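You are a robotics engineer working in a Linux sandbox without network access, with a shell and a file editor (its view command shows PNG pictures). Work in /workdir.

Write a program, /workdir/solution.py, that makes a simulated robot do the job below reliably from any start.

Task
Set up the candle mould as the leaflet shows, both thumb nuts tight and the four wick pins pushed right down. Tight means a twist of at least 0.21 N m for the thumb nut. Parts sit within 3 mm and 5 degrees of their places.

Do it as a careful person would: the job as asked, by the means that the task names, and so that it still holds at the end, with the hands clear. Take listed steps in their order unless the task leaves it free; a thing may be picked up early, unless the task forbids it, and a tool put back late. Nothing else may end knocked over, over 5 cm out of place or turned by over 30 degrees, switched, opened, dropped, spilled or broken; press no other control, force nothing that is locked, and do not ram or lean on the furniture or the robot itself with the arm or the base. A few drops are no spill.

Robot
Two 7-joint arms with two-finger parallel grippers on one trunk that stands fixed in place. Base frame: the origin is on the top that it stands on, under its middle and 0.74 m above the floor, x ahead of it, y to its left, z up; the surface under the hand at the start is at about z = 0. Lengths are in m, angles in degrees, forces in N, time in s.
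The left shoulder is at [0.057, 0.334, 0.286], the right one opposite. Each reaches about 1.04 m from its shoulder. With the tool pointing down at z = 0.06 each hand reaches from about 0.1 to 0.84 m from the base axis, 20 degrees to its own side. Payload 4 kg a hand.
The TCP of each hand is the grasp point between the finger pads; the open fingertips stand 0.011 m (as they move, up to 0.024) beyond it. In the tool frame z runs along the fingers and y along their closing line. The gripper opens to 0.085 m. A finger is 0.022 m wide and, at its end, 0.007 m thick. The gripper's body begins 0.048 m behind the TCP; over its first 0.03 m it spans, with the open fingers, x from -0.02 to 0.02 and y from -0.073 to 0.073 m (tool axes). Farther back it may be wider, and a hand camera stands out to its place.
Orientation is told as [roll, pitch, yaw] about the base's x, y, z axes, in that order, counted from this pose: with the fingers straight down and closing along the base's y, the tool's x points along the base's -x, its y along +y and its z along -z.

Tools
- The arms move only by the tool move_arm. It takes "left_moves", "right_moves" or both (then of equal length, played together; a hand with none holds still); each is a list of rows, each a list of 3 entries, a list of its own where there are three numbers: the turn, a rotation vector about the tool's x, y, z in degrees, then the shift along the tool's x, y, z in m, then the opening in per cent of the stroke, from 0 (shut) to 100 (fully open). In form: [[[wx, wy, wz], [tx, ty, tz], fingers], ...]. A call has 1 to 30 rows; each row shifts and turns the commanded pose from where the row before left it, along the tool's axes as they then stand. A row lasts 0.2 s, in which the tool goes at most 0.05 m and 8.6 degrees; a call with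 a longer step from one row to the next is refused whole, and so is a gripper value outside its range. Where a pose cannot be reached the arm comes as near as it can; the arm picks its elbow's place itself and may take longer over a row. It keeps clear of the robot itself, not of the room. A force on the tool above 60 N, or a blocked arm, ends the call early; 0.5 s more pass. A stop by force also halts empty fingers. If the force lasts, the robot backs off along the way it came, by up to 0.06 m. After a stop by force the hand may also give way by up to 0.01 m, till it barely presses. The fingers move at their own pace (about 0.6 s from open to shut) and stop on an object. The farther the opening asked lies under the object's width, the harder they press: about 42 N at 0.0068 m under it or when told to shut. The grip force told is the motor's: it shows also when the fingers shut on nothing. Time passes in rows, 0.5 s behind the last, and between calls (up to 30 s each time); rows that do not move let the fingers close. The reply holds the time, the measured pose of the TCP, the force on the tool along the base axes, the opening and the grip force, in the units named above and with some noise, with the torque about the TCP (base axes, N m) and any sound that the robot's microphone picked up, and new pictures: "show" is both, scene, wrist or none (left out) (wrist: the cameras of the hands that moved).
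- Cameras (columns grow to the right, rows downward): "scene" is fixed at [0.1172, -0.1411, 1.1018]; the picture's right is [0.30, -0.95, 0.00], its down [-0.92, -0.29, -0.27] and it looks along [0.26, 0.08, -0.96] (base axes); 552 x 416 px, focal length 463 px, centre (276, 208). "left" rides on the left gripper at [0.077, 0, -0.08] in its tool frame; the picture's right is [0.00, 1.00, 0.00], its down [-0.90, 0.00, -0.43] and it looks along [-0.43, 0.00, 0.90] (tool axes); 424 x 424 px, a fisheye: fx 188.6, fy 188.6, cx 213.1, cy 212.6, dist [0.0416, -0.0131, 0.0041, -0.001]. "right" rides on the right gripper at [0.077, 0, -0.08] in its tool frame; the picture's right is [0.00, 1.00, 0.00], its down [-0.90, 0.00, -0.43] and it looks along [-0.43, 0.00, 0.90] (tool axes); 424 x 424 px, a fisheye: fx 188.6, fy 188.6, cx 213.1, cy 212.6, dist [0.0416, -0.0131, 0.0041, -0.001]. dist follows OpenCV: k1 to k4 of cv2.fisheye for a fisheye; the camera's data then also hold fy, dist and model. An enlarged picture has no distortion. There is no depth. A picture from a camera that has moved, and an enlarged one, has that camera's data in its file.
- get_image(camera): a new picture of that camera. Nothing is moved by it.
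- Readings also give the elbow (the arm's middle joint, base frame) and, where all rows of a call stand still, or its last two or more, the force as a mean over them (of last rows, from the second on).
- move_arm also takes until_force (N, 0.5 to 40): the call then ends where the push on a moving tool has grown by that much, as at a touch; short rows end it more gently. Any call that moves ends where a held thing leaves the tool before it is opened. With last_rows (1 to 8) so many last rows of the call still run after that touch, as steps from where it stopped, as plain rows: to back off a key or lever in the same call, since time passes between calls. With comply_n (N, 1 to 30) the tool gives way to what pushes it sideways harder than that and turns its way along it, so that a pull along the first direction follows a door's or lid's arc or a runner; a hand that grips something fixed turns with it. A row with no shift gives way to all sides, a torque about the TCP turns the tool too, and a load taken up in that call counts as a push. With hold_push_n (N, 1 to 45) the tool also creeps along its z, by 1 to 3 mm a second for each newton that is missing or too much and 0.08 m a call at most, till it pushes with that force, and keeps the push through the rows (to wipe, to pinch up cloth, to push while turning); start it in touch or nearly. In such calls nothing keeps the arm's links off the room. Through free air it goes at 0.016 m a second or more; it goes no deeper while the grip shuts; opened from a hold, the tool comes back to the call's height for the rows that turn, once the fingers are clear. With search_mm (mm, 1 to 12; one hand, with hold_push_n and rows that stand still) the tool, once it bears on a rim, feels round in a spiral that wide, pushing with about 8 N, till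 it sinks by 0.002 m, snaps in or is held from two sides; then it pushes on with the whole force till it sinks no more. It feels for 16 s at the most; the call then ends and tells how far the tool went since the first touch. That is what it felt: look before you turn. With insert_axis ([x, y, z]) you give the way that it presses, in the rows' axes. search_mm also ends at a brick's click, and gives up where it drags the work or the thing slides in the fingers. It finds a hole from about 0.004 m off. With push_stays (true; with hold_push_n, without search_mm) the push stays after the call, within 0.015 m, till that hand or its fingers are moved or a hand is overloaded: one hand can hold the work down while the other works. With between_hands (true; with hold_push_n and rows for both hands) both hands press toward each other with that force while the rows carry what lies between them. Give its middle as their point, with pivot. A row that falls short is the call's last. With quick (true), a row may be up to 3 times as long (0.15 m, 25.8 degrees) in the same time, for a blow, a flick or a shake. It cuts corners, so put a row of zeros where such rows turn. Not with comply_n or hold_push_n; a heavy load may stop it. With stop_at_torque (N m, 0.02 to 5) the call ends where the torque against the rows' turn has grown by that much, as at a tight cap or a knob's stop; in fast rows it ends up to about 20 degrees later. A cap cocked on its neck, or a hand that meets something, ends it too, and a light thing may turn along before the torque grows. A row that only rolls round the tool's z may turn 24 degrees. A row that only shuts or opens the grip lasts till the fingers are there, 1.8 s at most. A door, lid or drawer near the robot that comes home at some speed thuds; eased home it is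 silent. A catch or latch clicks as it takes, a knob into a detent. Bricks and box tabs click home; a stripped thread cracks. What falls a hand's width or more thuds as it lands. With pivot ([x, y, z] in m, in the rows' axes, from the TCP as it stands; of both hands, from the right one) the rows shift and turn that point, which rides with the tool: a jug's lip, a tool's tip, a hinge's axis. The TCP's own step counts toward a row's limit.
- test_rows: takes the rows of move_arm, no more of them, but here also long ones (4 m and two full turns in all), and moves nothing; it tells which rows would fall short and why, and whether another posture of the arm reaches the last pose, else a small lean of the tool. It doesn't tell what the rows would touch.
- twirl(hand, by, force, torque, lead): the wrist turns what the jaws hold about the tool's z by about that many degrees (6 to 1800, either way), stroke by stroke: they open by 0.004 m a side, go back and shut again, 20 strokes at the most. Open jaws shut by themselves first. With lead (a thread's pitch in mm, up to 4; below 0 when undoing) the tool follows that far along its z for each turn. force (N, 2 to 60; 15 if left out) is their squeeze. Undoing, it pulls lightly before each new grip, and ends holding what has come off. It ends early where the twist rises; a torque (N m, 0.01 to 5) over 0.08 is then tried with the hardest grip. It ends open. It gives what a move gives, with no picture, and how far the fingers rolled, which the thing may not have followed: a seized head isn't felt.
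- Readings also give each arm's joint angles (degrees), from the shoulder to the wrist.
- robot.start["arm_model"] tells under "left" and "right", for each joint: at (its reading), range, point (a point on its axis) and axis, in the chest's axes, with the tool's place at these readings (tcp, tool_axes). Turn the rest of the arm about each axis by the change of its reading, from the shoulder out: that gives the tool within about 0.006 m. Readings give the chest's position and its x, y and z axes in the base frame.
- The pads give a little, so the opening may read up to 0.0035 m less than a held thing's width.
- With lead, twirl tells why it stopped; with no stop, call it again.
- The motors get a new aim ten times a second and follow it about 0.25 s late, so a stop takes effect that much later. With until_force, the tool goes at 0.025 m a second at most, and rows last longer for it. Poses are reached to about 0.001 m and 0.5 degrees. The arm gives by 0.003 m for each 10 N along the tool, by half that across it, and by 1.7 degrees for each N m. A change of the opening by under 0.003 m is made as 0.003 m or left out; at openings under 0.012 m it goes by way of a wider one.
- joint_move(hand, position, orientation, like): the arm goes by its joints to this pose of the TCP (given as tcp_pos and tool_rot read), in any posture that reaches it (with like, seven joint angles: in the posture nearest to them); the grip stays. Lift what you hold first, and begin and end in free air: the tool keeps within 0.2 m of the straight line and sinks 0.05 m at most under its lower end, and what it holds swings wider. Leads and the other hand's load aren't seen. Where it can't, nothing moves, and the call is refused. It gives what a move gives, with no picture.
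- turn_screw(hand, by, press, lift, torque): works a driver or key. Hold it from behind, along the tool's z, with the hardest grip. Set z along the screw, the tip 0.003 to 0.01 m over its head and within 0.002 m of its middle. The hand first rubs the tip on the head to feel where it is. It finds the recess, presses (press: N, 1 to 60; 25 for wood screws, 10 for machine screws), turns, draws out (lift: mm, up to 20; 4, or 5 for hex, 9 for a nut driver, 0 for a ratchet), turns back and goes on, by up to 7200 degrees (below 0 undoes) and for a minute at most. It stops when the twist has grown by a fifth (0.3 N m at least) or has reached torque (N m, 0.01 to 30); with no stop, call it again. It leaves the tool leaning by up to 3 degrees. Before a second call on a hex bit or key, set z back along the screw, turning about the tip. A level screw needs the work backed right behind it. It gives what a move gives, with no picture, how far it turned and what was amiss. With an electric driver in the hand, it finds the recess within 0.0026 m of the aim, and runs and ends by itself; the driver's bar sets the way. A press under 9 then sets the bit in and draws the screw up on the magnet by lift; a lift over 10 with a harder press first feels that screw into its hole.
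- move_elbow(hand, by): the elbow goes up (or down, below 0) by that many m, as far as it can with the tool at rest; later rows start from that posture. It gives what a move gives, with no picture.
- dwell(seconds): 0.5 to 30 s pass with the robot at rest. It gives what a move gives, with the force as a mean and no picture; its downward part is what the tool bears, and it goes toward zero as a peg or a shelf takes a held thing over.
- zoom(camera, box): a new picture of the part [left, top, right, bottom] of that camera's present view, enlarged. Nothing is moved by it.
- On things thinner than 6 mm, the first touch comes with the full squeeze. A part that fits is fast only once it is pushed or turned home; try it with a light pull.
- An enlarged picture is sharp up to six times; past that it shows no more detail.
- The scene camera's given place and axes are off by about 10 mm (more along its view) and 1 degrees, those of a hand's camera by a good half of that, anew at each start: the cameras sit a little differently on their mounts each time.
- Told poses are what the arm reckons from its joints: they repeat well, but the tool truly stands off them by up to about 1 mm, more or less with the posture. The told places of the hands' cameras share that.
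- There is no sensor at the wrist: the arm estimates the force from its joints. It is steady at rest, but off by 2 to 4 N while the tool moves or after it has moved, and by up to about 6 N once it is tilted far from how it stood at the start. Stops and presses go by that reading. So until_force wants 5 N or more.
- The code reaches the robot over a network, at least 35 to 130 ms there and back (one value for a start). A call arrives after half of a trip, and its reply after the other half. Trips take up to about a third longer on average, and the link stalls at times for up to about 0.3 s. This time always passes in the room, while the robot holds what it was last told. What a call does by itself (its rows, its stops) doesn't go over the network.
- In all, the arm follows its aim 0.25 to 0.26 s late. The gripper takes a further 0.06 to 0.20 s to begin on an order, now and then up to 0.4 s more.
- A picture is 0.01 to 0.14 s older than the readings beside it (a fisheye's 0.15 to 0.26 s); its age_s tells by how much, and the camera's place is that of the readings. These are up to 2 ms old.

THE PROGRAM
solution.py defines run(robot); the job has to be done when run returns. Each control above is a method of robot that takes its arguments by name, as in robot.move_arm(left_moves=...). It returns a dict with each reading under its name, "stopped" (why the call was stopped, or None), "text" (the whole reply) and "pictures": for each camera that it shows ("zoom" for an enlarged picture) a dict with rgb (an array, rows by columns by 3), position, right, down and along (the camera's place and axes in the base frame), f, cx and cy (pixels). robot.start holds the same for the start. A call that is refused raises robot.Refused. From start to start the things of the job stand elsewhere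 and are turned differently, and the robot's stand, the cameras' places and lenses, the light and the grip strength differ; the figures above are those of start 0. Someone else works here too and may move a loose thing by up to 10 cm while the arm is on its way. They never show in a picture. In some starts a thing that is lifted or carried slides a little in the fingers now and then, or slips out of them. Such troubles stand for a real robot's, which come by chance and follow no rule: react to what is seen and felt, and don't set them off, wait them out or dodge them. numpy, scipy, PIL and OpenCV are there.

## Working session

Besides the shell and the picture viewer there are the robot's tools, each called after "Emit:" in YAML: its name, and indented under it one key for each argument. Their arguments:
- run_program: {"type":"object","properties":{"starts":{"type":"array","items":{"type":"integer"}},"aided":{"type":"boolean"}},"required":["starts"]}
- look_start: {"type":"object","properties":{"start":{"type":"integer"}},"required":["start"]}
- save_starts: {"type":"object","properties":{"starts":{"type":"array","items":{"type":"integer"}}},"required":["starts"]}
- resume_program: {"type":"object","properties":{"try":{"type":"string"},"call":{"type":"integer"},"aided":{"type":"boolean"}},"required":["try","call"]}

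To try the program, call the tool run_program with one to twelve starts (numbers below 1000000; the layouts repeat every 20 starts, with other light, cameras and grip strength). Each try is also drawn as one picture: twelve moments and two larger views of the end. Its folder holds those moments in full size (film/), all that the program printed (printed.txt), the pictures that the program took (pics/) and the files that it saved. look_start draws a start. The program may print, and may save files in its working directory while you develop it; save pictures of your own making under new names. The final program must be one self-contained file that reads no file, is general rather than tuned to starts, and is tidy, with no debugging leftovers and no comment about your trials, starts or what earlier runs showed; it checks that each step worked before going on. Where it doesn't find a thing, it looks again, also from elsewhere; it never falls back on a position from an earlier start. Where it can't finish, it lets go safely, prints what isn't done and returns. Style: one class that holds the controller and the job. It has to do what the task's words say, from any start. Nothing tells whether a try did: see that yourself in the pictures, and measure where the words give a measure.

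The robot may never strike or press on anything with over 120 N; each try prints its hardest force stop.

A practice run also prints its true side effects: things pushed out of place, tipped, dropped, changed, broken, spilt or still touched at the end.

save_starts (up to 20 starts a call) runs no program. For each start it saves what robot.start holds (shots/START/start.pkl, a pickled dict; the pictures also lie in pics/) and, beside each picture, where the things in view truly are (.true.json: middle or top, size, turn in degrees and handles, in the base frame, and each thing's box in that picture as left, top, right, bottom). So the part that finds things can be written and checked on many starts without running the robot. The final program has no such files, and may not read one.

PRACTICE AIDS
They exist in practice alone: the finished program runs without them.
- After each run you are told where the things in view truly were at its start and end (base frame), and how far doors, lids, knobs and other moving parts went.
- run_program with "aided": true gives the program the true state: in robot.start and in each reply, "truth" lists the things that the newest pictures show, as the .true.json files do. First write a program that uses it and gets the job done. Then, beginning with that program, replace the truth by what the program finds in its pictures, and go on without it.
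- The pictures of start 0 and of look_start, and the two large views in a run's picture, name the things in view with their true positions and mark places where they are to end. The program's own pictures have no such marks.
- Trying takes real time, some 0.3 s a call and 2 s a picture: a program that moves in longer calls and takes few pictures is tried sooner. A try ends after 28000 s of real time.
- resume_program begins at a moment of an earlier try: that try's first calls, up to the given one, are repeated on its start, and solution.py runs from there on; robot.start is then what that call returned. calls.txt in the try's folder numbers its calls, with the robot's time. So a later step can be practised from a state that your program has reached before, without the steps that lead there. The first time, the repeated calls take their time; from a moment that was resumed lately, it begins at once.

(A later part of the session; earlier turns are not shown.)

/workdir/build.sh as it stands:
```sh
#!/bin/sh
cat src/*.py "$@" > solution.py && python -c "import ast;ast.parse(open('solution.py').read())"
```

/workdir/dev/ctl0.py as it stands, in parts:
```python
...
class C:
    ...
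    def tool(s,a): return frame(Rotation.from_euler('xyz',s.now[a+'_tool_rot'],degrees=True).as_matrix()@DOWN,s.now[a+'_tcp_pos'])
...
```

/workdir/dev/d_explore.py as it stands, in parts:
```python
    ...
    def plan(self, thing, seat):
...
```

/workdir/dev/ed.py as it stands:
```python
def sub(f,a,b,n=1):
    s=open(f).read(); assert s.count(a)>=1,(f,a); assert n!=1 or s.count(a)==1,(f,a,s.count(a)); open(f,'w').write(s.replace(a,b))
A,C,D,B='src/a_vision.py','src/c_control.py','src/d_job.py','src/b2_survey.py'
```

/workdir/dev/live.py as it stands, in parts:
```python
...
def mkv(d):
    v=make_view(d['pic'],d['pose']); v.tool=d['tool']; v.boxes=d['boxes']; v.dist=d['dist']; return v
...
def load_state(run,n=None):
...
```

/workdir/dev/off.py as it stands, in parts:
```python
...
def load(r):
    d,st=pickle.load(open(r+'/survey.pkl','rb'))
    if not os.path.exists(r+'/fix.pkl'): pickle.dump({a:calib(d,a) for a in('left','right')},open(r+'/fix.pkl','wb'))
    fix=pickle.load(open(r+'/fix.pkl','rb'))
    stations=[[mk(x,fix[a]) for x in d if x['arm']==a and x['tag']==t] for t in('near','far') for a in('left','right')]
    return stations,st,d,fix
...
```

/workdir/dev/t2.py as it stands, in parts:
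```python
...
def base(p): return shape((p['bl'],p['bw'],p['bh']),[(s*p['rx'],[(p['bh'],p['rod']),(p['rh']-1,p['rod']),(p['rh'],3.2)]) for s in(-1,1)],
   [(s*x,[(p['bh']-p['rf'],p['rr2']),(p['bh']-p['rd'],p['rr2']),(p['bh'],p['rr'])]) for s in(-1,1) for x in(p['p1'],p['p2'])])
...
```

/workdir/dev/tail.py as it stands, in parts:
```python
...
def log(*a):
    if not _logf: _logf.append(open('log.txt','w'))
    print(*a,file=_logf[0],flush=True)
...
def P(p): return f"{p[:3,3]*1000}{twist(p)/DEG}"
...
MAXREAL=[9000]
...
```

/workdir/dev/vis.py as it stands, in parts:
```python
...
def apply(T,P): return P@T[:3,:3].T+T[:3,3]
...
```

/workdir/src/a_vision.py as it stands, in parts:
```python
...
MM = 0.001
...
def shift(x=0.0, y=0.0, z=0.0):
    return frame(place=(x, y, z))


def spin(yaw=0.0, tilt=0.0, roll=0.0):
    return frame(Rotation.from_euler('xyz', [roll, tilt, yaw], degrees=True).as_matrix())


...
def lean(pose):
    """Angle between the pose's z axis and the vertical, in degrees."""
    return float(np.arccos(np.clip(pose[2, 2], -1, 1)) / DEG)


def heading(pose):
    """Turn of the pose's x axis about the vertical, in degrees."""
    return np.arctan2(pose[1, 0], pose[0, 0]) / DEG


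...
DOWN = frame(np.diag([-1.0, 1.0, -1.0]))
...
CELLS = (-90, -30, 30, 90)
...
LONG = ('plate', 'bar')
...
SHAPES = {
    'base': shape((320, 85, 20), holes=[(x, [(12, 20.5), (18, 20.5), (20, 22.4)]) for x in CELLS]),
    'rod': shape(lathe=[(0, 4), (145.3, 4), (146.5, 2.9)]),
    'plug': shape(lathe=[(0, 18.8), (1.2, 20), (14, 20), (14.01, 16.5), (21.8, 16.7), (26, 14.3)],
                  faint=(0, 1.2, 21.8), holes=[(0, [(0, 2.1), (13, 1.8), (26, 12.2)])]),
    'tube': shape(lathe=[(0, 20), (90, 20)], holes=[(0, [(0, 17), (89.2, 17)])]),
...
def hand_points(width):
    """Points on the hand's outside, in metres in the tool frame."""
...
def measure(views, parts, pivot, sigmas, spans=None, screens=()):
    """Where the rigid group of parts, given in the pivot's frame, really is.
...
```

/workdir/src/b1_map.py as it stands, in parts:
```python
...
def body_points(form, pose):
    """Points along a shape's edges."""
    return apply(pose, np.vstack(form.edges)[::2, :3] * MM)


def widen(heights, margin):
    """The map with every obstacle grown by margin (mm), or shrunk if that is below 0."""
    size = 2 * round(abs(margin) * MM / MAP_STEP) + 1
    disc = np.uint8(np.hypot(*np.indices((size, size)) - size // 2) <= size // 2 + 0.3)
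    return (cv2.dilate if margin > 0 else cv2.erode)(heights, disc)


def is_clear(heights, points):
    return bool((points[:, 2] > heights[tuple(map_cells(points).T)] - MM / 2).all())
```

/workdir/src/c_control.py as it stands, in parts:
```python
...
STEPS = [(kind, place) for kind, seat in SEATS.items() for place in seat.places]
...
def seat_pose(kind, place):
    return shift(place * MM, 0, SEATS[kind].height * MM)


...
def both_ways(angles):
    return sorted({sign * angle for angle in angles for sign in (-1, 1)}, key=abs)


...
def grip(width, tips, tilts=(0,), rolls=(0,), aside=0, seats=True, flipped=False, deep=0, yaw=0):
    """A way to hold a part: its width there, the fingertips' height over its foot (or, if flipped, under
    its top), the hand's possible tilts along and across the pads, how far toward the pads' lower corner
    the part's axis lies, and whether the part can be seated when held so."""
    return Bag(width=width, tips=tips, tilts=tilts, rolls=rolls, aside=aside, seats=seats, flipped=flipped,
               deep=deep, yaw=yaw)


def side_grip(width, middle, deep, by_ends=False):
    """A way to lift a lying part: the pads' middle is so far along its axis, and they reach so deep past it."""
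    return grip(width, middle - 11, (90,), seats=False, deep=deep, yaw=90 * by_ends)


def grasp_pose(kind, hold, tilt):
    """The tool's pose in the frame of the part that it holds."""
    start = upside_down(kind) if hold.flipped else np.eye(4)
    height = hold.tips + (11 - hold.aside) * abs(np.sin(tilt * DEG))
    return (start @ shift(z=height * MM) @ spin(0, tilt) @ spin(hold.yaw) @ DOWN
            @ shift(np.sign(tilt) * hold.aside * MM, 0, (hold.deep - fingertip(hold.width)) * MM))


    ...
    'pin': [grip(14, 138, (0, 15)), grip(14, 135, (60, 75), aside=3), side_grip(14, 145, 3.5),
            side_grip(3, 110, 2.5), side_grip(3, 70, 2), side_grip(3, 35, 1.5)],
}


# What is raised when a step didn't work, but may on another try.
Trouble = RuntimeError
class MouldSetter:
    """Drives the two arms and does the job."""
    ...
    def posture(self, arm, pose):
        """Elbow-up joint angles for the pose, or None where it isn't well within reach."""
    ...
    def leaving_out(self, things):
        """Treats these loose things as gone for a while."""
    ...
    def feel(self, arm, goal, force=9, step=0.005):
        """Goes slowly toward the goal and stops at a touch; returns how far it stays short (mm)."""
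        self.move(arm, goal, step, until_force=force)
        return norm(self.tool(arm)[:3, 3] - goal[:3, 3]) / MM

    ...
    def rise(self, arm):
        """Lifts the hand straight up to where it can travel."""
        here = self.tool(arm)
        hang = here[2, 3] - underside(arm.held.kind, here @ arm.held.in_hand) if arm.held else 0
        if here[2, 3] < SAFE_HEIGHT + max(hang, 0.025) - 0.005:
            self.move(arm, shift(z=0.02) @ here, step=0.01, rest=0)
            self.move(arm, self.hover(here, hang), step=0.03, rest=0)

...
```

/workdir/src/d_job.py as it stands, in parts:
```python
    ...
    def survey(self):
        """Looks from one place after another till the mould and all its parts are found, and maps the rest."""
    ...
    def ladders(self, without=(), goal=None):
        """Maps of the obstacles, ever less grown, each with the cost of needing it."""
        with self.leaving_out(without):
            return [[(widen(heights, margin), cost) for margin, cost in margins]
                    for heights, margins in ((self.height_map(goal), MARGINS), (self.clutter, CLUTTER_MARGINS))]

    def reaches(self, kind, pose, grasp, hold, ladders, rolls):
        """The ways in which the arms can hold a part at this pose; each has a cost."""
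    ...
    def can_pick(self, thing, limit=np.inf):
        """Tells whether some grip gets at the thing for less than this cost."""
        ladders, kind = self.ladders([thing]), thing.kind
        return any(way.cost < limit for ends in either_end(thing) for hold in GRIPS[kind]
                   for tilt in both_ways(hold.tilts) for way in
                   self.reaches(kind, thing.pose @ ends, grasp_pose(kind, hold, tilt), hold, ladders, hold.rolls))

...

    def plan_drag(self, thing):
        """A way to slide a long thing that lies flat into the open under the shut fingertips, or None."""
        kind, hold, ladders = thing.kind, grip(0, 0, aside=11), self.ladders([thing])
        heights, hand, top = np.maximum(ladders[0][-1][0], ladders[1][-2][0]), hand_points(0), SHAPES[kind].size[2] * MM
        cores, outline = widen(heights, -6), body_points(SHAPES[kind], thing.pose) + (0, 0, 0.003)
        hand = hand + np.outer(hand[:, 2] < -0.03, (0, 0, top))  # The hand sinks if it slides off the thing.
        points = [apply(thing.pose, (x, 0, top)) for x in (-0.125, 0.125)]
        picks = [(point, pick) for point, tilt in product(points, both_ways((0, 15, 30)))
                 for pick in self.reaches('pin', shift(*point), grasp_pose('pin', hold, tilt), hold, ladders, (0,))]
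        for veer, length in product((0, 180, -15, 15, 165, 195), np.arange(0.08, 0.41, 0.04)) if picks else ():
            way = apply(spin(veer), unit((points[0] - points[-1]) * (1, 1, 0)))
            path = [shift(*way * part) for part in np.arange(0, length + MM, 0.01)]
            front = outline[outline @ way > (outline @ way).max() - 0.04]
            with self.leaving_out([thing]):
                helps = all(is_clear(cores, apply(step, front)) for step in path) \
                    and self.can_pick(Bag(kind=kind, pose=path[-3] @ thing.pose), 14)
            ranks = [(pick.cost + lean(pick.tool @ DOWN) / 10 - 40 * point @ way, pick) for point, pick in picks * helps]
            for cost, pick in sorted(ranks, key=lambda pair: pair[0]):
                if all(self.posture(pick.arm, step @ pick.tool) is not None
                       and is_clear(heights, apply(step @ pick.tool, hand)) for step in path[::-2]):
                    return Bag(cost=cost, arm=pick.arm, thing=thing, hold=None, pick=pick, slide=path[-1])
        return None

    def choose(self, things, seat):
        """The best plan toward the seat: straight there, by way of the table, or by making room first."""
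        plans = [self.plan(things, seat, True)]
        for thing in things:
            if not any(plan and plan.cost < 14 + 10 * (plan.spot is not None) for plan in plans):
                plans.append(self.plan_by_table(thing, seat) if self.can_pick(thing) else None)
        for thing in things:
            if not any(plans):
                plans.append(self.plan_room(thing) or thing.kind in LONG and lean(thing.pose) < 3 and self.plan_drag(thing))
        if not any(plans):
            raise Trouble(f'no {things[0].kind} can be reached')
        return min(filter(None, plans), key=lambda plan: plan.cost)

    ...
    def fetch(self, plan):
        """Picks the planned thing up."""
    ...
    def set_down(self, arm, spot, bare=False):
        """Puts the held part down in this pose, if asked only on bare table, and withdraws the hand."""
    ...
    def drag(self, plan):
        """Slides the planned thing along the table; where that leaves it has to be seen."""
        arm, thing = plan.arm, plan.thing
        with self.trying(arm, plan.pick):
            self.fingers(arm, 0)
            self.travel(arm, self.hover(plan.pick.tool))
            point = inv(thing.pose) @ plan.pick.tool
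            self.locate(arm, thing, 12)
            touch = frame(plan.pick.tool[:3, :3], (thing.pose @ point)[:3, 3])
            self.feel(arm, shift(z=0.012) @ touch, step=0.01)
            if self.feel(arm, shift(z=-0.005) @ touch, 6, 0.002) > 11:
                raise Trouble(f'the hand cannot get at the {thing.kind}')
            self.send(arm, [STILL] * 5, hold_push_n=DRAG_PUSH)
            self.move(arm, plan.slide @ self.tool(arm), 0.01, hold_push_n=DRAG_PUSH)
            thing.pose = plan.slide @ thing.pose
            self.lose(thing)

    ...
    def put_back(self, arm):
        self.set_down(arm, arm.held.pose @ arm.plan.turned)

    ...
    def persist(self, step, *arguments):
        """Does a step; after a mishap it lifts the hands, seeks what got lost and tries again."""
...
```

View /workdir/v/a.png

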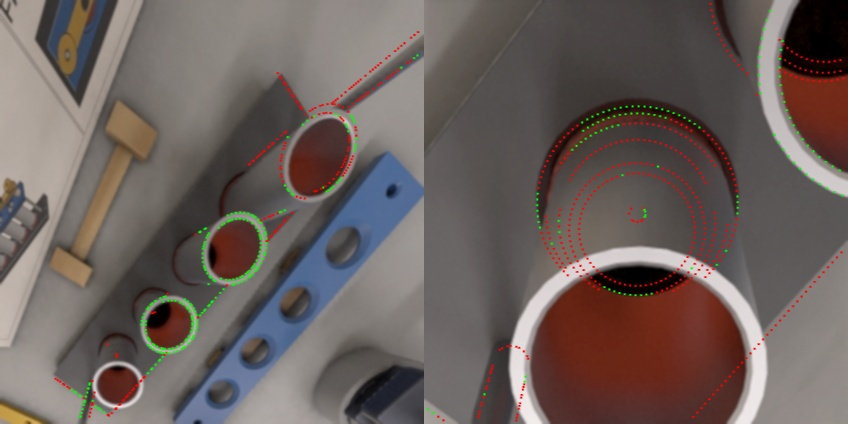

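```bash
cd /workdir && sed -n '/#27[0-9] t/,/=== plate/p' runs/024_start204/log.txt | grep -v "^      #" | cut -c1-170; grep "#35[0-9] t\|#36[0-9] t" runs/024_start204/log.txt | cut -c1-170; python - <<'EOF'
import cv2,numpy as np
ims=[cv2.imread(f'/workdir/runs/024_start204/f{n:04d}.jpg') for n in (287,347)]
cv2.imwrite('/workdir/v/a.png',np.vstack(ims))
EOF
```

```text
    fit locate tube #276 [ 1.2  0.8 -0.1][-0.  -0.1  0. ] m0.94 n237
    fit locate tube #279 [-0.2  0.6 -0.2][ 0.  -0.1  0. ] m0.97 n252
    fit look_in_hand tube #286 [-0.4 -0.   0.3][-0.2  0.3  0. ] m0.93 n202
    fit locate_base base #287 [-0.1 -0.8 -0.1][-0.   0.  -0.5] m0.40 n447
    fit locate_base base #290 [0.4 0.  0. ][-0.   0.  -0.3] m0.47 n245
    fit look_in_hand tube #293 [-0.1 -0.   0. ][-0.  -0.1  0. ] m0.87 n172
  line_up 0s tube [-0.  -0.3 15. ]
    fit look_in_hand tube #296 [-0.  0.  0.][-0.  0.  0.] m0.88 n170
  engage 0s tube nudge [0. 0. 0.][ 0. -0.  0.] at [0.3 0.5 6.1]
    fit look_in_hand tube #298 [-0. -0. -0.][-0.   0.1  0. ] m0.85 n158
  lower 0s tube[-0.3 -0.8 -0.4][-0.5  0.1  0.3]
    fit inspect tube #302 [-0.7 -1.4 -0.8][-0.1  0.1  0. ] m1.00 n220
  inspect 0s tube [-0.7 -1.4 -0.8][-0.1  0.1  0. ]
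  install 4s =========== tube -30 done at call 302, t 506, real 1156 cpu 101
  choose 2s left cost 4.0 pick 0.0 put 0.0 w40 tilt -15 tube at [239.7 400.3   0. ] lean 0
    fit locate tube #306 [-0.9 -2.9 -0.3][0. 0. 0.] m0.87 n208
    fit locate tube #309 [ 0.3 -0.8 -0.2][0. 0. 0.] m0.80 n216
    fit look_in_hand tube #316 [-0.3 -0.   0. ][-0.   0.3  0. ] m0.84 n198
    fit locate_base base #317 [-0.1  0.  -0.4][-0.   0.   0.9] m0.72 n713
    fit locate_base base #320 [ 0.   0.3 -0.4][-0.   0.  -0.1] m0.79 n442
    fit look_in_hand tube #323 [-0. -0.  0.][-0. -0.  0.] m0.91 n209
  line_up 0s tube [-0.   0.2 14.4]
    fit look_in_hand tube #326 [-0.  0.  0.][ 0.  0. -0.] m0.85 n192
  engage 0s tube nudge [0. 0. 0.][-0. -0. -0.] at [0.  0.1 6.6]
    fit look_in_hand tube #328 [-0.1  0.  -0. ][ 0.   0.3 -0. ] m0.82 n188
  lower 0s tube[-0.2 -0.4 -0.1][ 0.   0.2 -0.1]
    fit inspect tube #332 [ 0.5  0.2 -0.5][-0.1 -0.3  0. ] m1.00 n225
  inspect 0s tube [ 0.5  0.2 -0.5][-0.1 -0.3  0. ]
  install 4s =========== tube 30 done at call 332, t 550, real 1251 cpu 105
  choose 11s left cost 15.8 pick 9.0 put 0.0 w40 tilt -30 tube at [165.6 360.3   0. ] lean 0
    fit locate tube #336 [ 0.9 -1.8 -0.3][-0. -0.  0.] m0.91 n221
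    fit locate tube #339 [-0.7  0.1 -0.1][-0. -0. -0.] m0.97 n255
    fit look_in_hand tube #346 [-0.4 -0.   0.3][-0.3  0.1  0.1] m0.84 n210
    fit locate_base base #347 [-0.3 -0.2 -0.4][-0.  0. -0.] m0.53 n659
    fit locate_base base #350 [ 0.9 -0.5 -0.4][-0.   0.   1.4] m0.46 n253
    fit look_in_hand tube #353 [-0.1 -0.  -0. ][-0.  -0.2  0. ] m0.92 n165
  line_up 0s tube [ 0.2  0.3 15.8]
    fit look_in_hand tube #356 [-0.2  0.   0.2][-0.1 -0.   0. ] m0.85 n123
  engage 0s tube nudge [0. 0. 0.][-0. -0. -0.] at [-0.4  0.2  5.4]
    fit look_in_hand tube #358 [ 0.1  0.  -0.1][-0.   0.1  0. ] m0.92 n120
  lower 0s tube[-0.5 -0.  -0.1][-0.1  0.1 -0.3]
    fit locate_base base #365 [-0.9 -0.   0.2][ 0.   0.  -0.5] m0.36 n367
    fit inspect tube #367 [-0.6  0.3 -1. ][-0.1  0.1 -0. ] m0.96 n210
  inspect 0s tube [-0.6  0.3 -1. ][-0.1  0.1 -0. ]
  install 15s =========== tube 90 done at call 367, t 609, real 1384 cpu 119
  choose 0s left cost 2.8 pick 1.5 put 1.0 w54 tilt 0 plate at [154.5   0.1   9.8] lean 1
    fit locate plate #371 [-0.8 -0.7  1.6][-0.3  0.6 -0. ] m0.96 n1567
    fit locate plate #376 [0.7 0.3 0.3][0.2 0.  0. ] m0.93 n1050
    fit look_in_hand plate #385 [-0.2 -0.   1.2][ 0.1  0.5 -0.2] m0.76 n272
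    fit locate_base base #386 [-0.   0.6  0.1][-0.   0.  -1.8] m0.61 n304
    fit look_in_hand plate #391 [ 0.2  0.  -0. ][ 0. -0. -0.] m0.74 n270
    fit look_in_hand plate #391 [ 0.2  0.  -0. ][ 0. -0. -0.] m0.74 n270
    fit look_in_hand plate #391 [ 0.2  0.  -0. ][ 0. -0. -0.] m0.74 n270
  line_up 0s plate [ 0.3 -0.  59.2 -0.4  0.1 58.5]
    fit look_in_hand plate #395 [ 0.2  0.1 -0.5][ 0.  -2.1  0. ] m0.75 n273
    fit look_in_hand plate #395 [ 0.1  0.1 -0.6][ 0.  -2.1  0. ] m0.76 n263
    fit look_in_hand plate #395 [ 0.1  0.1 -0.6][ 0.  -2.1  0. ] m0.76 n263
    fit look_in_hand plate #398 [0. 0. 0.][ 0.  -0.6 -0.1] m0.76 n264
  line_up 0s plate [-0.1 -0.1 58.   0.2 -0.2 58.7]
    fit look_in_hand plate #404 [0.1 0.1 0.3][ 0.1 -2.3  0.2] m0.73 n274
    fit look_in_hand plate #404 [ 0.1  0.1 -0. ][ 0.1 -2.4  0.2] m0.75 n270
    fit look_in_hand plate #404 [ 0.1  0.1 -0. ][ 0.1 -2.4  0.2] m0.75 n270
    fit look_in_hand plate #407 [0.4 0.  0.1][ 0.1 -4.8 -0. ] m0.84 n303
  line_up 0s plate [ 0.6 -0.1 58.5  0.  -0.  57.8]
    fit look_in_hand plate #413 [ 0.1 -0.  -0.5][ 0.1 -0.4 -0. ] m0.86 n284
  engage 2s plate nudge [-0.3  0.8  0. ][0.  0.  0.3] at [-0.5 -0.1 47.2 -0.7 -0.1 49.5]
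    fit look_in_hand plate #415 [ 0.  -0.  -0.2][ 0.  -0.2 -0.1] m0.89 n274
  lower 0s plate[-0.2  0.2 -0.6][-0.   0.1  0.2]
    fit inspect plate #419 [-0.8  0.9 -0.7][0.  0.1 0.3] m0.90 n385
  inspect 0s plate [-0.8  0.9 -0.7][0.  0.1 0.3]
  install 5s =========== plate 0 done at call 419, t 668, real 1602 cpu 125
      #352 t596 move_ l until=9 [289.1  99.5 133. ] [ -0.6 -29.9  92.1] F[ 0.2 -0.3 -0.2] T[-11  -5 -14] w40.0 g42 
      #354 t597 move_ l until=9 [288.9  99.8 128.8] [ -0.3 -30.2  92. ] F[ 0.  -0.3  0.1] T[-17 -12 -14] w40.0 g42 
      #355 t599 move_ l until=7 [288.1 100.  118.5] [ -0.6 -29.8  92.6] F[1.1 0.4 0.4] T[-31   7   6] w40.0 g42 
      #357 t600 move_ l until=7 [288.5  99.5 113. ] [ -0.6 -29.8  92. ] F[0.5 0.3 0.7] T[-18  10   4] w40.0 g43 stopped in row 4 (left hand): TOUCH
      #359 t602 move_ l  [288.4  99.5 112.9] [ -0.6 -29.8  92. ] F[0.7 0.2 0.3] T[-18   7   5] w49.9 g0 
      #360 t603 move_ l  [288.7  99.2 133.4] [ -0.6 -29.8  92.1] F[0.2 0.1 0.5] T[-17   7 -10] w49.9 g0 
      #361 t604 move_ l  [287.8  99.9 224.5] [ -0.6 -29.8  92.1] F[ 0.   0.9 -0.1] T[-8  3 -5] w49.9 g0 
      #362 t607 joint l  [288.4 112.3 225.1] [  0.    0.1 119.8] F[-0.5  0.3  1.1] T[ -7 -10 -15] w49.9 g0 
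      #364 t609 move_ l  [288.3 112.2 224.9] [  0.    0.  120.2] F[-0.6  0.5  1. ] T[ -8 -12 -16] w84.7 g0 
      #368 t611 move_ l  [288.3 112.2 224.9] [  0.    0.  120.2] F[-0.6  0.5  1. ] T[ -9 -13 -17] w66.0 g0 
      #369 t613 joint l  [156.1  -0.4 224.8] [ 5.5 -0.5 90. ] F[-0.7  0.   0.6] T[ -8  -7 -13] w66.0 g0 
```

View /workdir/v/a.png

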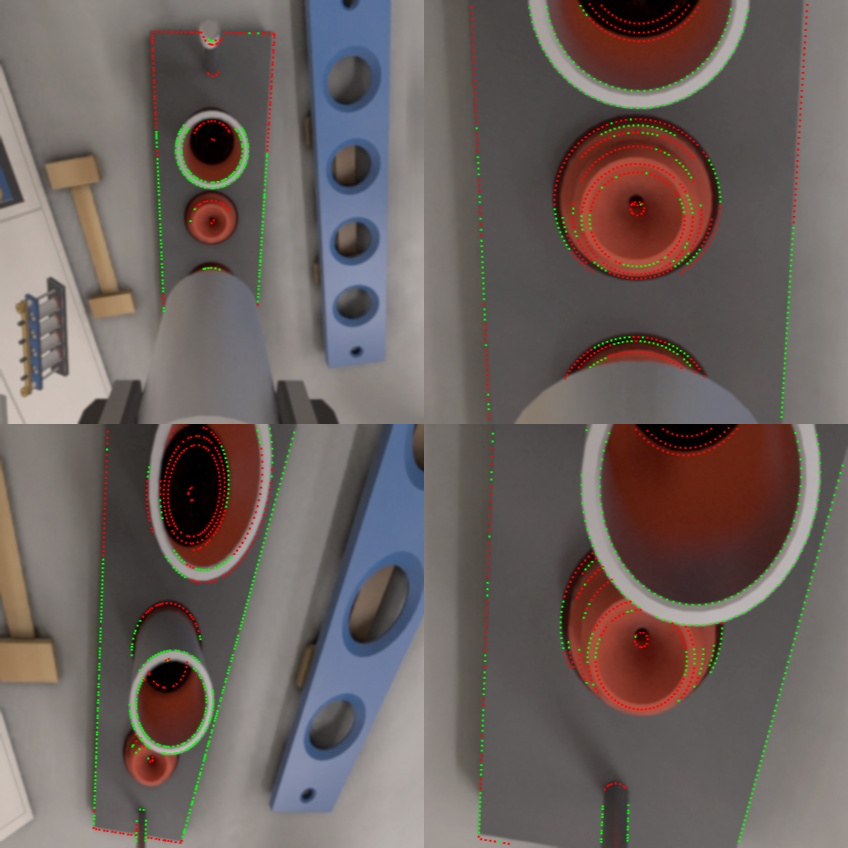

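```bash
cd /workdir && sed -n '/=== tube 90/,/=== plate/p' runs/024_start203/log.txt | grep -v "fit \|move_ . *\[" | cut -c1-210 | head -60; cat dev/live.py
```

```text
  install 4s =========== tube 90 done at call 307, t 456, real 1034 cpu 77
  choose 1s left cost 7.7 pick 2.5 put 1.0 w54 tilt 20 plate at [276.3 -98.9   8.9] lean 0
      #309 t460 joint l  [278.  -91.6 224.9] [ 6.2 19.8 93.9] F[0.3 0.1 0.9] T[  7   3 -10] w66.0 g0 
      #315 t470 move_ l until=9 [276.9 -90.4  66.1] [ 5.4 19.9 93.6] F[-0.7  0.7  1. ] T[ 1 -6 14] w66.0 g0 
      #319 t473 move_ l until=9 [276.2 -91.   36.4] [ 5.8 19.9 93.8] F[ 0.4 -0.4  1.6] T[20 -2  0] w66.0 g0 
      #323 t479 joint l  [296.3 -75.1 246.5] [ 0.  20.2 91.3] F[0.6 0.  0.7] T[  7   5 -11] w0.0 g29 stopped (left hand): the held thing left the tool heard: thud
!! travel: RuntimeError the plate has slipped out
!! aim: RuntimeError the plate has slipped out
!! install: RuntimeError the plate has slipped out
  SEEK plate [296.3 -75.1  12. ]
      #324 t483 joint l  [432.7 407.5 333.7] [ -4.   10.4 131.4] F[ 0.9 -0.3 -0.7] T[ 8 -1 -4] w0.0 g30 
      #325 t487 joint l  [ 68.9 595.3 420.1] [ -0.2   0.1 178.1] F[ 0.  -0.3  0. ] T[11  9  5] w0.0 g30 
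      #327 t492 joint r  [ 318.  -393.6  420.2] [   0.1    0.  -114.1] F[-0.7 -1.1 -0.1] T[ 27 -22   5] w50.0 g0 
      #328 t496 joint r  [175.9 -91.  420.2] [  0.   -0.2 -47. ] F[0.2 0.2 0.2] T[ 4 -2  5] w50.0 g0 
      #338 t502 joint r  [ 252.7 -194.   420. ] [  0.   -0.1 -46.6] F[0.1 1.1 0.9] T[ 0  7 -1] w85.2 g0 
  seek 5s plate [296.3 -75.1  12. ] missing 0
  choose 5s left DRAG plate cost -1.4973591341926944 [312.4  46.3  37.7][  0. 180.   0.] by [ -5.7 199.9   0. ]
      #349 t519 joint r  [  49.2 -594.4  419.9] [ -0.2   0.1 178. ] F[0.3 0.3 0.2] T[24  4 -4] w85.2 g0 
      #351 t524 joint l  [378.4 442.4 326.8] [ 0.3 -0.5 88.9] F[-0.4  0.7 -0.5] T[-10   0   5] w0.0 g30 
      #352 t527 joint l  [312.2  46.  224.8] [ 0.2 -0.2  0.2] F[0.9 1.  0. ] T[-11  24 -10] w0.0 g30 
      #357 t537 move_ l until=9 [310.3  46.2  48.4] [-0.3  0.  -0.2] F[ 0.  -0.6  0.2] T[ 6 13 10] w0.0 g29 
      #358 t540 move_ l until=6 [311.   45.6  37.1] [ 0.  -0.1 -0.1] F[ 0.2 -0.1 -0.2] T[-1 16  3] w0.0 g30 stopped in row 9 (left hand): TOUCH
      #359 t541 move_ l hold_=10 [311.1  45.7  37. ] [ 0.   0.  -0.1] F[-1.7  1.4  9.3] T[ 2 15  1] w0.0 g27 
      #360 t546 move_ l hold_=10 [306.  244.2  36.7] [-0.3 -0.1 -0.3] F[-0.3 -4.1  9.2] T[-10   6 -13] w0.0 g27 
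!! take: RuntimeError the plate is not where it was
!! install: RuntimeError the plate is not where it was
  SEEK plate [309.9 121.4   6.5]
      #363 t554 joint l  [261.4 106.  420.1] [-0.2  0.  42.9] F[ 0.5  0.4 -0.6] T[-4  8 -1] w0.0 g30 
      #373 t559 joint l  [379.7  32.  419.5] [ 0.   0.  43.4] F[ 0.3  0.4 -0.2] T[-15  18  -8] w85.2 g0 
  seek 4s plate [309.9 121.4   6.5] missing 0
  choose 0s left cost 2.4 pick 0.0 put 1.0 w54 tilt 0 plate at [310.5 120.2   0.8] lean 0
      #384 t568 joint l  [310.1 120.  225.4] [-0.4 -0.2 91.6] F[ 1.  -0.6 -0.3] T[19 13  4] w66.4 g0 
      #390 t579 move_ l until=9 [309.5 120.   48.5] [-0.3  0.3 91.5] F[0.8 0.7 1.3] T[-10  16   6] w66.4 g0 
      #394 t582 move_ l until=9 [310.9 119.8  22.7] [-0.3 -0.3 91.5] F[ 0.7 -0.7  0.1] T[18 15  6] w66.4 g0 
      #398 t597 joint l  [296.  -80.8 244.6] [  0.    0.2 -88.7] F[ 1.1 -0.3 -4.1] T[  7  29 -13] w54.0 g37 
      #405 t603 move_ l until=9 [394.9 -78.2 198.3] [ -0.1  -0.4 -87.6] F[ 0.2 -1.1 -3.8] T[16  6  3] w54.0 g37 
      #407 t604 move_ l until=9 [395.  -78.3 194.2] [ -0.1  -0.4 -87.6] F[ 0.3  0.1 -3.5] T[-5  7  6] w54.0 g37 
      #408 t605 move_ l until=9 [395.  -77.5 192.7] [ -0.1  -0.4 -87.6] F[-0.5  0.  -4.4] T[-2 -9 13] w54.0 g37 
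  line_up 0s plate [-0.1  0.3 57.8 -0.3  0.3 57.6]
      #409 t607 move_ l until=7 [395.6 -78.  182.5] [ -0.1  -0.9 -87.2] F[ 1.4 -0.7 -4.1] T[20 18 -1] w54.0 g37 
  engage 0s plate nudge [ 0. -0.  0.][ 0. -0.  0.] at [-0.5 -0.4 48.6  1.3 -0.3 47.3]
      #411 t611 move_ l until=7 [396.  -78.  133.7] [ -0.1  -1.1 -87.5] F[-0.3 -0.3 -3. ] T[-13   6   1] w54.0 g37 stopped in row 15 (left hand): TOUCH
  lower 0s plate[ 0.5  0.9 -0.6][-0.1 -0.2  0.1]
  inspect 0s plate [-0.9 -1.1 -1.1][0.  0.  0.1]
  install 4s =========== plate 0 done at call 416, t 614, real 1460 cpu 99
import os,pickle,glob,time,sys
exec(''.join(open('/workdir/src/'+f).read() for f in sorted(os.listdir('/workdir/src'))))
np.set_printoptions(precision=1,suppress=True,linewidth=200)
NAMES={'silicone plug':'plug','mould tube':'tube','wick pin':'pin','pouring plate':'plate','pin guide bar':'bar','spacer':'spacer','mould base':'base','thumb nut':'nut'}
def P(p): return f"{p[:3,3]*1000}{twist(p)/DEG}"
def mkv(d):
    v=make_view(d['pic'],d['pose']); v.tool=d['tool']; v.boxes=d['boxes']; v.dist=d['dist']; return v
def load_chart(f):
    vs,limbs=pickle.load(open(f,'rb')); vs=[mkv(d) for d in vs]; return make_chart(vs[0],vs[1:],limbs)
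def chart_pic(ch):
    l=ch.colours
    return np.uint8(np.clip(np.dstack([l['light']+2*l['blue'],l['light']+l['yellow'],l['light']+2*l['red']+l['yellow']])*90+128,0,255)*(0.3+0.7*ch.seen[...,None]))[::-1,::-1]
def load_state(run,n=None):
    d0=f'/workdir/runs/{run}/'; fs=sorted(glob.glob(d0+'state*.pkl')); f=fs[-1] if n is None else d0+f'state{n:04d}.pkl'
    d=pickle.load(open(f,'rb')); st=pickle.load(open(d0+'start.pkl','rb'))
    class R: start=st
    s=MouldSetter(R)
    old='placed' not in d
    for a,x in zip(s.arms,d.pop('arms')):
        a.parked,a.opening,a.held=x[1:4]
        if not old: a.mount=x[0]
    s.now.update(d.pop('now',{}))
    for t in d['loose']: t.askew=getattr(t,'askew',False)
    s.__dict__.update(d); s.clutter=s.clutter.astype(np.float32); return s
def map_pic(s,x0=-.05,x1=.75,y0=-.65,y1=.65):
    im=cv2.applyColorMap(np.uint8(np.clip(s.height_map()/0.3,0,1)**.5*255),cv2.COLORMAP_BONE)
    c=s.clutter>0; im[c,2]=np.uint8(np.clip(100+s.clutter[c]/.29*155,0,255)); im[c,0]//=2
    (r0,c0),(r1,c1)=map_cells(np.array([[x0,y0,0],[x1,y1,0]]))
    return im[r0:r1,c0:c1][::-1,::-1]
def crop(im,x0=-.05,x1=.75,y0=-.65,y1=.65):
    (r0,c0),(r1,c1)=map_cells(np.array([[x0,y0,0],[x1,y1,0]])); return im[::-1,::-1][r0:r1,c0:c1][::-1,::-1]
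import json
def pic_of(d,n):
    calls=[int(l.split()[0]) for l in open(d+'/calls.txt') if l.split() and l.split()[-1] in('zoom','get_image')]
    fs=sorted((int(os.path.basename(g).split('_')[0]),g) for g in glob.glob(d+'/pics/*.png')); fs=[g for k,g in fs if k>0]
    g=fs[calls.index(n)]; j=json.load(open(g[:-3]+'json')); j['rgb']=cv2.imread(g)[:,:,::-1].copy(); return j
```

```bash
cd /workdir && for d in runs/01[3-9]_* runs/02[0-4]_*; do f=$d/log.txt; [ -f $f ] || continue; if grep -q "FORCED\|DROP" $f; then tag=F; else tag=; fi; x=$(grep "^!! install.*slipped out" $f | awk '{print $5}' | tr '\n' ' '); n=$(grep -c "=====" $f); [ -n "$x" ] && echo "$(basename $d) $tag n=$n: $x"; done; cat dev/x_drop.py
```

```text
017_start126  n=3: plug 
018_start133  n=2: plug plug 
018_start135  n=1: plug 
019_start139  n=10: tube tube 
020_start100  n=17: plug plug 
020_start126  n=13: plug plate 
020_start133  n=17: plug 
020_start136 F n=14: tube spacer spacer 
020_start139  n=15: pin 
021_start100  n=18: plug tube tube tube 
021_start136  n=13: nut 
021_start148 F n=11: plug 
024_start203  n=18: plug plate 
024_start205  n=18: nut 
024_start214  n=18: plug 
START=int(os.getcwd().split('start')[-1])
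DROPS={142:{'plug':(2,5),'tube':(3,),'pin':(2,)},145:{'plug':(4,),'tube':(2,5),'plate':(1,),'spacer':(2,)},148:{'plug':(3,),'tube':(4,),'bar':(1,),'pin':(3,)}}.get(START,{})
_fetch=MouldSetter.fetch; _n={}; _rng=np.random.default_rng(START)
def _drop(s,plan):
    _fetch(s,plan); k=plan.thing.kind; _n[k]=_n.get(k,0)+1; a=plan.arm
    if _n[k] in DROPS.get(k,()):
        j0=s.joints(a); j1=plan.put.joints
        for f in list(_rng.uniform(.1,.9,4))+[0]:
            p=s.forward(a,j0+(j1-j0)*f)[0]
            if s.posture(a,p) is not None and is_clear(widen(s.height_map(),14),body_points(SHAPES[k],p@a.held.in_hand)): break
        if f: s.travel(a,p)
        way=s.tool(a)[:3,:3].T@unit((s.forward(a,j0+(j1-j0)*(f+.05))[0][:3,3]-p[:3,3])*(1,1,0))*.018
        s.call('move_arm',**{a.name+'_moves':[[[0,0,0],way.tolist(),0 if i<1 else min(100,(a.held.width+12)/.85)] for i in range(4)]}); a.opening=a.held.width+12
        s.call('dwell',seconds=3); log('DROPPED',k,s.tool(a)[:3,3]*1000)
        a.held=None; s.lost.append((k,at_height(s.tool(a),.012)))
        r=s.robot.get_image(camera='scene'); log('TRUTH',[(t['name'],t.get('centre'),t.get('foot_top_z')) for t in r['truth'] if k in t['name']])
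        raise Trouble('dropped on purpose')
MouldSetter.fetch=_drop
```

```bash
cd /workdir && cat > dev/t43.py <<'EOF'
exec(open('/workdir/dev/live.py').read())
import re
res=[]
for d in sorted(glob.glob('runs/024_start*'))[int(sys.argv[1])::2]:
    L=open(d+'/log.txt').read()
    ns=[int(n) for n in re.findall(r'fit locate_base base #(\d+)',L)]
    bases=[pickle.load(open(f,'rb'))['base'] for f in sorted(glob.glob(d+'/state*.pkl'))[1:]]
    ref=shift(*np.median([b[:2,3] for b in bases],0))@spin(np.median([heading(b) for b in bases]))
    for n in ns:
        f=f'{d}/f{n:04d}.pkl'
        if not os.path.exists(f): continue
        vs,parts,pivot,pose,scr=pickle.load(open(f,'rb')); kinds=[k for k,_ in parts]
        if 'tube' not in kinds: continue
        views=[mkv(v) for v in vs]; scr=[(SHAPES[k],p) for k,p in scr]; row=[]
        for out in ((),('tube',)):
            r=measure(views,[(SHAPES[k],p) for k,p in parts if k not in out],pivot,(5,5,.3,.002,.002,2),(7,7,0,0,0,1.5),scr+[(SHAPES[k],pivot@p) for k,p in parts if k in out])
            e=inv(ref)@r.pose; row+=[e[0,3]*1000,e[1,3]*1000,heading(e),r.match,r.count]
        res.append([len(parts)-3]+row); print(d[-3:],n,len(parts)-3,' '.join(f'{x:.2f}' for x in row),flush=True)
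pickle.dump(res,open(f'/tmp/t43_{sys.argv[1]}.pkl','wb'))
EOF
(python dev/t43.py 0 > /tmp/o1.txt 2>&1 & python dev/t43.py 1 > /tmp/o2.txt 2>&1; wait); grep "^204" /tmp/o?.txt | cut -c13-; python - <<'EOF'
import pickle,numpy as np
np.set_printoptions(precision=2,suppress=True,linewidth=200)
r=np.array(pickle.load(open('/tmp/t43_0.pkl','rb'))+pickle.load(open('/tmp/t43_1.pkl','rb')))
for nm,m in (('before plate',r[:,0]<=8),('after',r[:,0]>8)):
    x=r[m]; print(nm,len(x))
    for o in (1,6): print('  rms',np.sqrt((x[:,o:o+3]**2).mean(0)),'max',abs(x[:,o:o+3]).max(0),'match',x[:,o+3].mean().round(2),x[:,o+3].min().round(2),'count min',x[:,o+4].min())
EOF
```

```text
204 287 5 0.07 -0.23 -0.22 0.40 447.00 -1.52 -0.29 0.45 0.66 630.00
204 290 5 0.46 -0.23 -0.49 0.47 245.00 -1.15 0.12 0.38 0.62 226.00
204 347 7 0.11 -0.14 0.35 0.53 659.00 -1.18 -0.12 0.30 0.59 548.00
204 350 7 0.99 -0.65 1.72 0.46 253.00 -2.04 -0.95 0.99 0.31 88.00
204 365 7 0.11 -0.70 1.21 0.36 367.00 -1.11 -0.35 0.28 0.43 305.00
204 386 8 0.05 -0.14 -0.58 0.61 304.00 -1.39 0.04 0.37 0.66 141.00
204 503 10 -0.29 1.08 -0.03 0.68 614.00 -0.29 1.07 -0.02 0.67 615.00
204 570 12 -0.26 0.58 0.34 0.49 455.00 -0.26 0.58 0.34 0.49 455.00
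204 632 13 0.23 0.14 0.47 0.60 543.00 0.23 0.14 0.47 0.60 551.00
204 679 14 0.69 0.07 -0.03 0.67 788.00 0.69 0.07 -0.03 0.67 788.00
204 719 15 0.48 -0.32 0.04 0.60 874.00 0.47 -0.32 0.04 0.59 882.00
before plate 48
  rms [0.62 0.43 0.38] max [2.03 1.06 1.72] match 0.59 0.36 count min 176.0
  rms [0.9  0.56 0.25] max [2.17 2.35 0.99] match 0.62 0.31 count min 88.0
after 26
  rms [0.62 0.66 0.32] max [1.36 2.36 0.9 ] match 0.63 0.46 count min 223.0
  rms [0.62 0.66 0.32] max [1.36 2.36 0.9 ] match 0.63 0.46 count min 223.0
```

```bash
cd /workdir && cp -r src /tmp/src_v10 && cp -r src dev/src_run024 && cat > /tmp/e.py <<'EOF'
exec(open('dev/ed.py').read())
s=open(D).read(); a=s.index('    def plan_drag'); b=s.index('    def choose')
sub(D,s[a:b],'''    def plan_drag(self, thing):
        """A way to slide a long thing lengthwise into the open under the shut fingertips, or None."""
        kind, (along, hold), ladders = thing.kind, DRAGS[thing.kind], self.ladders([thing])
        heights, hand = np.maximum(ladders[0][-1][0], ladders[1][-2][0]), hand_points(0)
        cores, outline = widen(heights, -6), body_points(SHAPES[kind], thing.pose) + (0, 0, 0.003)
        flat = shift(*thing.pose[:2, 3]) @ spin(heading(thing.pose))
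        # The hand sinks as the thing comes off what it leans on, or if it slides off the thing.
        sinking = np.outer(hand[:, 2] < -0.03, (0, 0, outline[:, 2].max()))
        picks = [pick for side, tilt in product((-1, 1), both_ways(hold.tilts)) for pick in self.reaches(
            'pin', thing.pose @ shift(side * along * MM), grasp_pose('pin', hold, tilt), hold, ladders, (0,))]
        for veer, length in product((0, 180, -15, 15, 165, 195), np.arange(0.08, 0.41, 0.04)) if picks else ():
            way = (flat @ spin(veer))[:3, 0]
            path = [shift(*way * part) for part in np.arange(0, length + MM, 0.01)]
            front = outline[outline @ way > (outline @ way).max() - 0.04]
            with self.leaving_out([thing]):
                helps = all(is_clear(cores, apply(step, front)) for step in path) \\
                    and self.can_pick(Bag(kind=kind, pose=path[-3] @ flat), 14)
            ranks = [(pick.cost + lean(inv(thing.pose) @ pick.tool @ DOWN) / 10 - 40 * pick.tool[:3, 3] @ way, pick)
                     for pick in picks * helps]
            for cost, pick in sorted(ranks, key=lambda pair: pair[0]):
                if all(self.posture(pick.arm, step @ pick.tool) is not None
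                       and is_clear(heights, apply(step @ pick.tool, hand) - sinking) for step in path[::-2]):
                    return Bag(cost=cost, arm=pick.arm, thing=thing, hold=None, pick=pick, slide=path[-1])
        return None

''')
sub(D,"thing.kind in LONG and lean(thing.pose) < 3 and self.plan_drag(thing)","thing.kind in LONG and self.plan_drag(thing)")
sub(D,'''            self.feel(arm, shift(z=0.012) @ touch, step=0.01)
            if self.feel(arm, shift(z=-0.005) @ touch, 6, 0.002) > 11:
''','''            self.feel(arm, touch @ shift(z=-0.02), step=0.01)
            if self.feel(arm, touch @ shift(z=0.005), 6, 0.002) > 11:
''')
sub(C,'''            side_grip(3, 110, 2.5), side_grip(3, 70, 2), side_grip(3, 35, 1.5)],
}
''','''            side_grip(3, 110, 2.5), side_grip(3, 70, 2), side_grip(3, 35, 1.5)],
}
# How far from their middles (mm) the long parts are pressed to drag them, and how: the plate in one of its holes.
DRAGS = {'plate': (CELLS[-1], grip(0, 4, (0, 15))), 'bar': (125, grip(0, 10, (0, 15, 30), aside=11))}
''')
EOF
python /tmp/e.py; sh build.sh dev/tail.py; python dev/t42.py 145 148 | cut -c1-200; cat > /tmp/t.py <<'EOF'
exec(open('/workdir/dev/live.py').read())
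fs=sorted(glob.glob('runs/024_start203/state*')); 
for f in fs:
    n=int(f[-8:-4])
    if 355<n<370:
        s=load_state('024_start203',n); s.loose.append(Bag(kind='plate',pose=shift(.3155,-.0785,0.0008)@spin(91.6),askew=False)); th=s.loose[-1]
        t=time.time(); p=s.plan_drag(th); print(n,s.can_pick(th),p and (p.arm.name,P(p.pick.tool),lean(p.pick.tool@DOWN),p.slide[:3,3]),time.time()-t)
EOF
python /tmp/t.py
```

```text
    DRAG right 0.13043111032721555 [248.8  76.5  43.4][-56.4 135.8   1.6] lean 33 [-13.7 199.5   0. ] 2s
    right cost 2.9 pick 0.0 w54 tips 2.5 tilt 0 yaw 0 plate False 0s
362 False ('left', '[313.   11.5  29. ][  63.9 -168.3   -0. ]', 0.0, array([-0. ,  0.2,  0. ])) 1.482762098312378Traceback (most recent call last):
  File "/workdir/dev/t42.py", line 23, in <module>
    charts.append(load_chart(f'runs/021_start148/chart{n:04d}.pkl')); charts[-1].seen&=past_outlines(charts[-1],stack)
                  ~~~~~~~~~~^^^^^^^^^^^^^^^^^^^^^^^^^^^^^^^^^^^^^^^
  File "<string>", line 9, in load_chart
FileNotFoundError: [Errno 2] No such file or directory: 'runs/021_start148/chart0689.pkl'
```

```bash
cd /workdir && cat > dev/x_drag.py <<'EOF'
START=int(os.getcwd().split('start')[-1]); MAXREAL[0]=1500
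def truth(s,k,tag):
    r=s.robot.get_image(camera='scene'); r2=[s.robot.get_image(camera=a.name) for a in s.arms]
    log('TRUTH',tag,{(t['name'],tuple(t.get('centre')),t.get('yaw'),t.get('tilt')) for x in [r]+r2 for t in x['truth'] if k in t['name']})
_drag=MouldSetter.drag
def _dg(s,p):
    truth(s,'plate','before')
    try: _drag(s,p)
    finally: s.rise(p.arm); truth(s,'plate','after')
MouldSetter.drag=_dg
def job(s):
    x,y,z,yaw={161:(0,.056,.02,0),163:(.03,.05,.02,4),164:(-.02,.062,.02,-3),165:(0,.053,.02,0),170:(0,.088,.012,0),174:(.0,.058,.02,2),171:(-.04,.056,.02,8)}[START]
    s.survey(); th=[t for t in s.loose if t.kind=='plate'][0]
    side=np.sign(apply(inv(s.base),th.pose[:3,3])[1]); spot=s.base@shift(x,side*y,z)@spin(yaw)
    p=s.plan([th],shift(z=.1)@spot,False); s.fetch(p); s.set_down(p.arm,spot@p.put.turned); s.loose=[t for t in s.loose if t is not th]
    s.built=STEPS[:8]; s.lost.append(('plate',spot))
    arm=s.persist(s.take,'plate',s.base@seat_pose('plate',0)); log('TAKEN'); s.built=[]; s.put_back(arm)
EOF
sh build.sh dev/tail.py dev/x_drag.py
```

```text
(no output)
```

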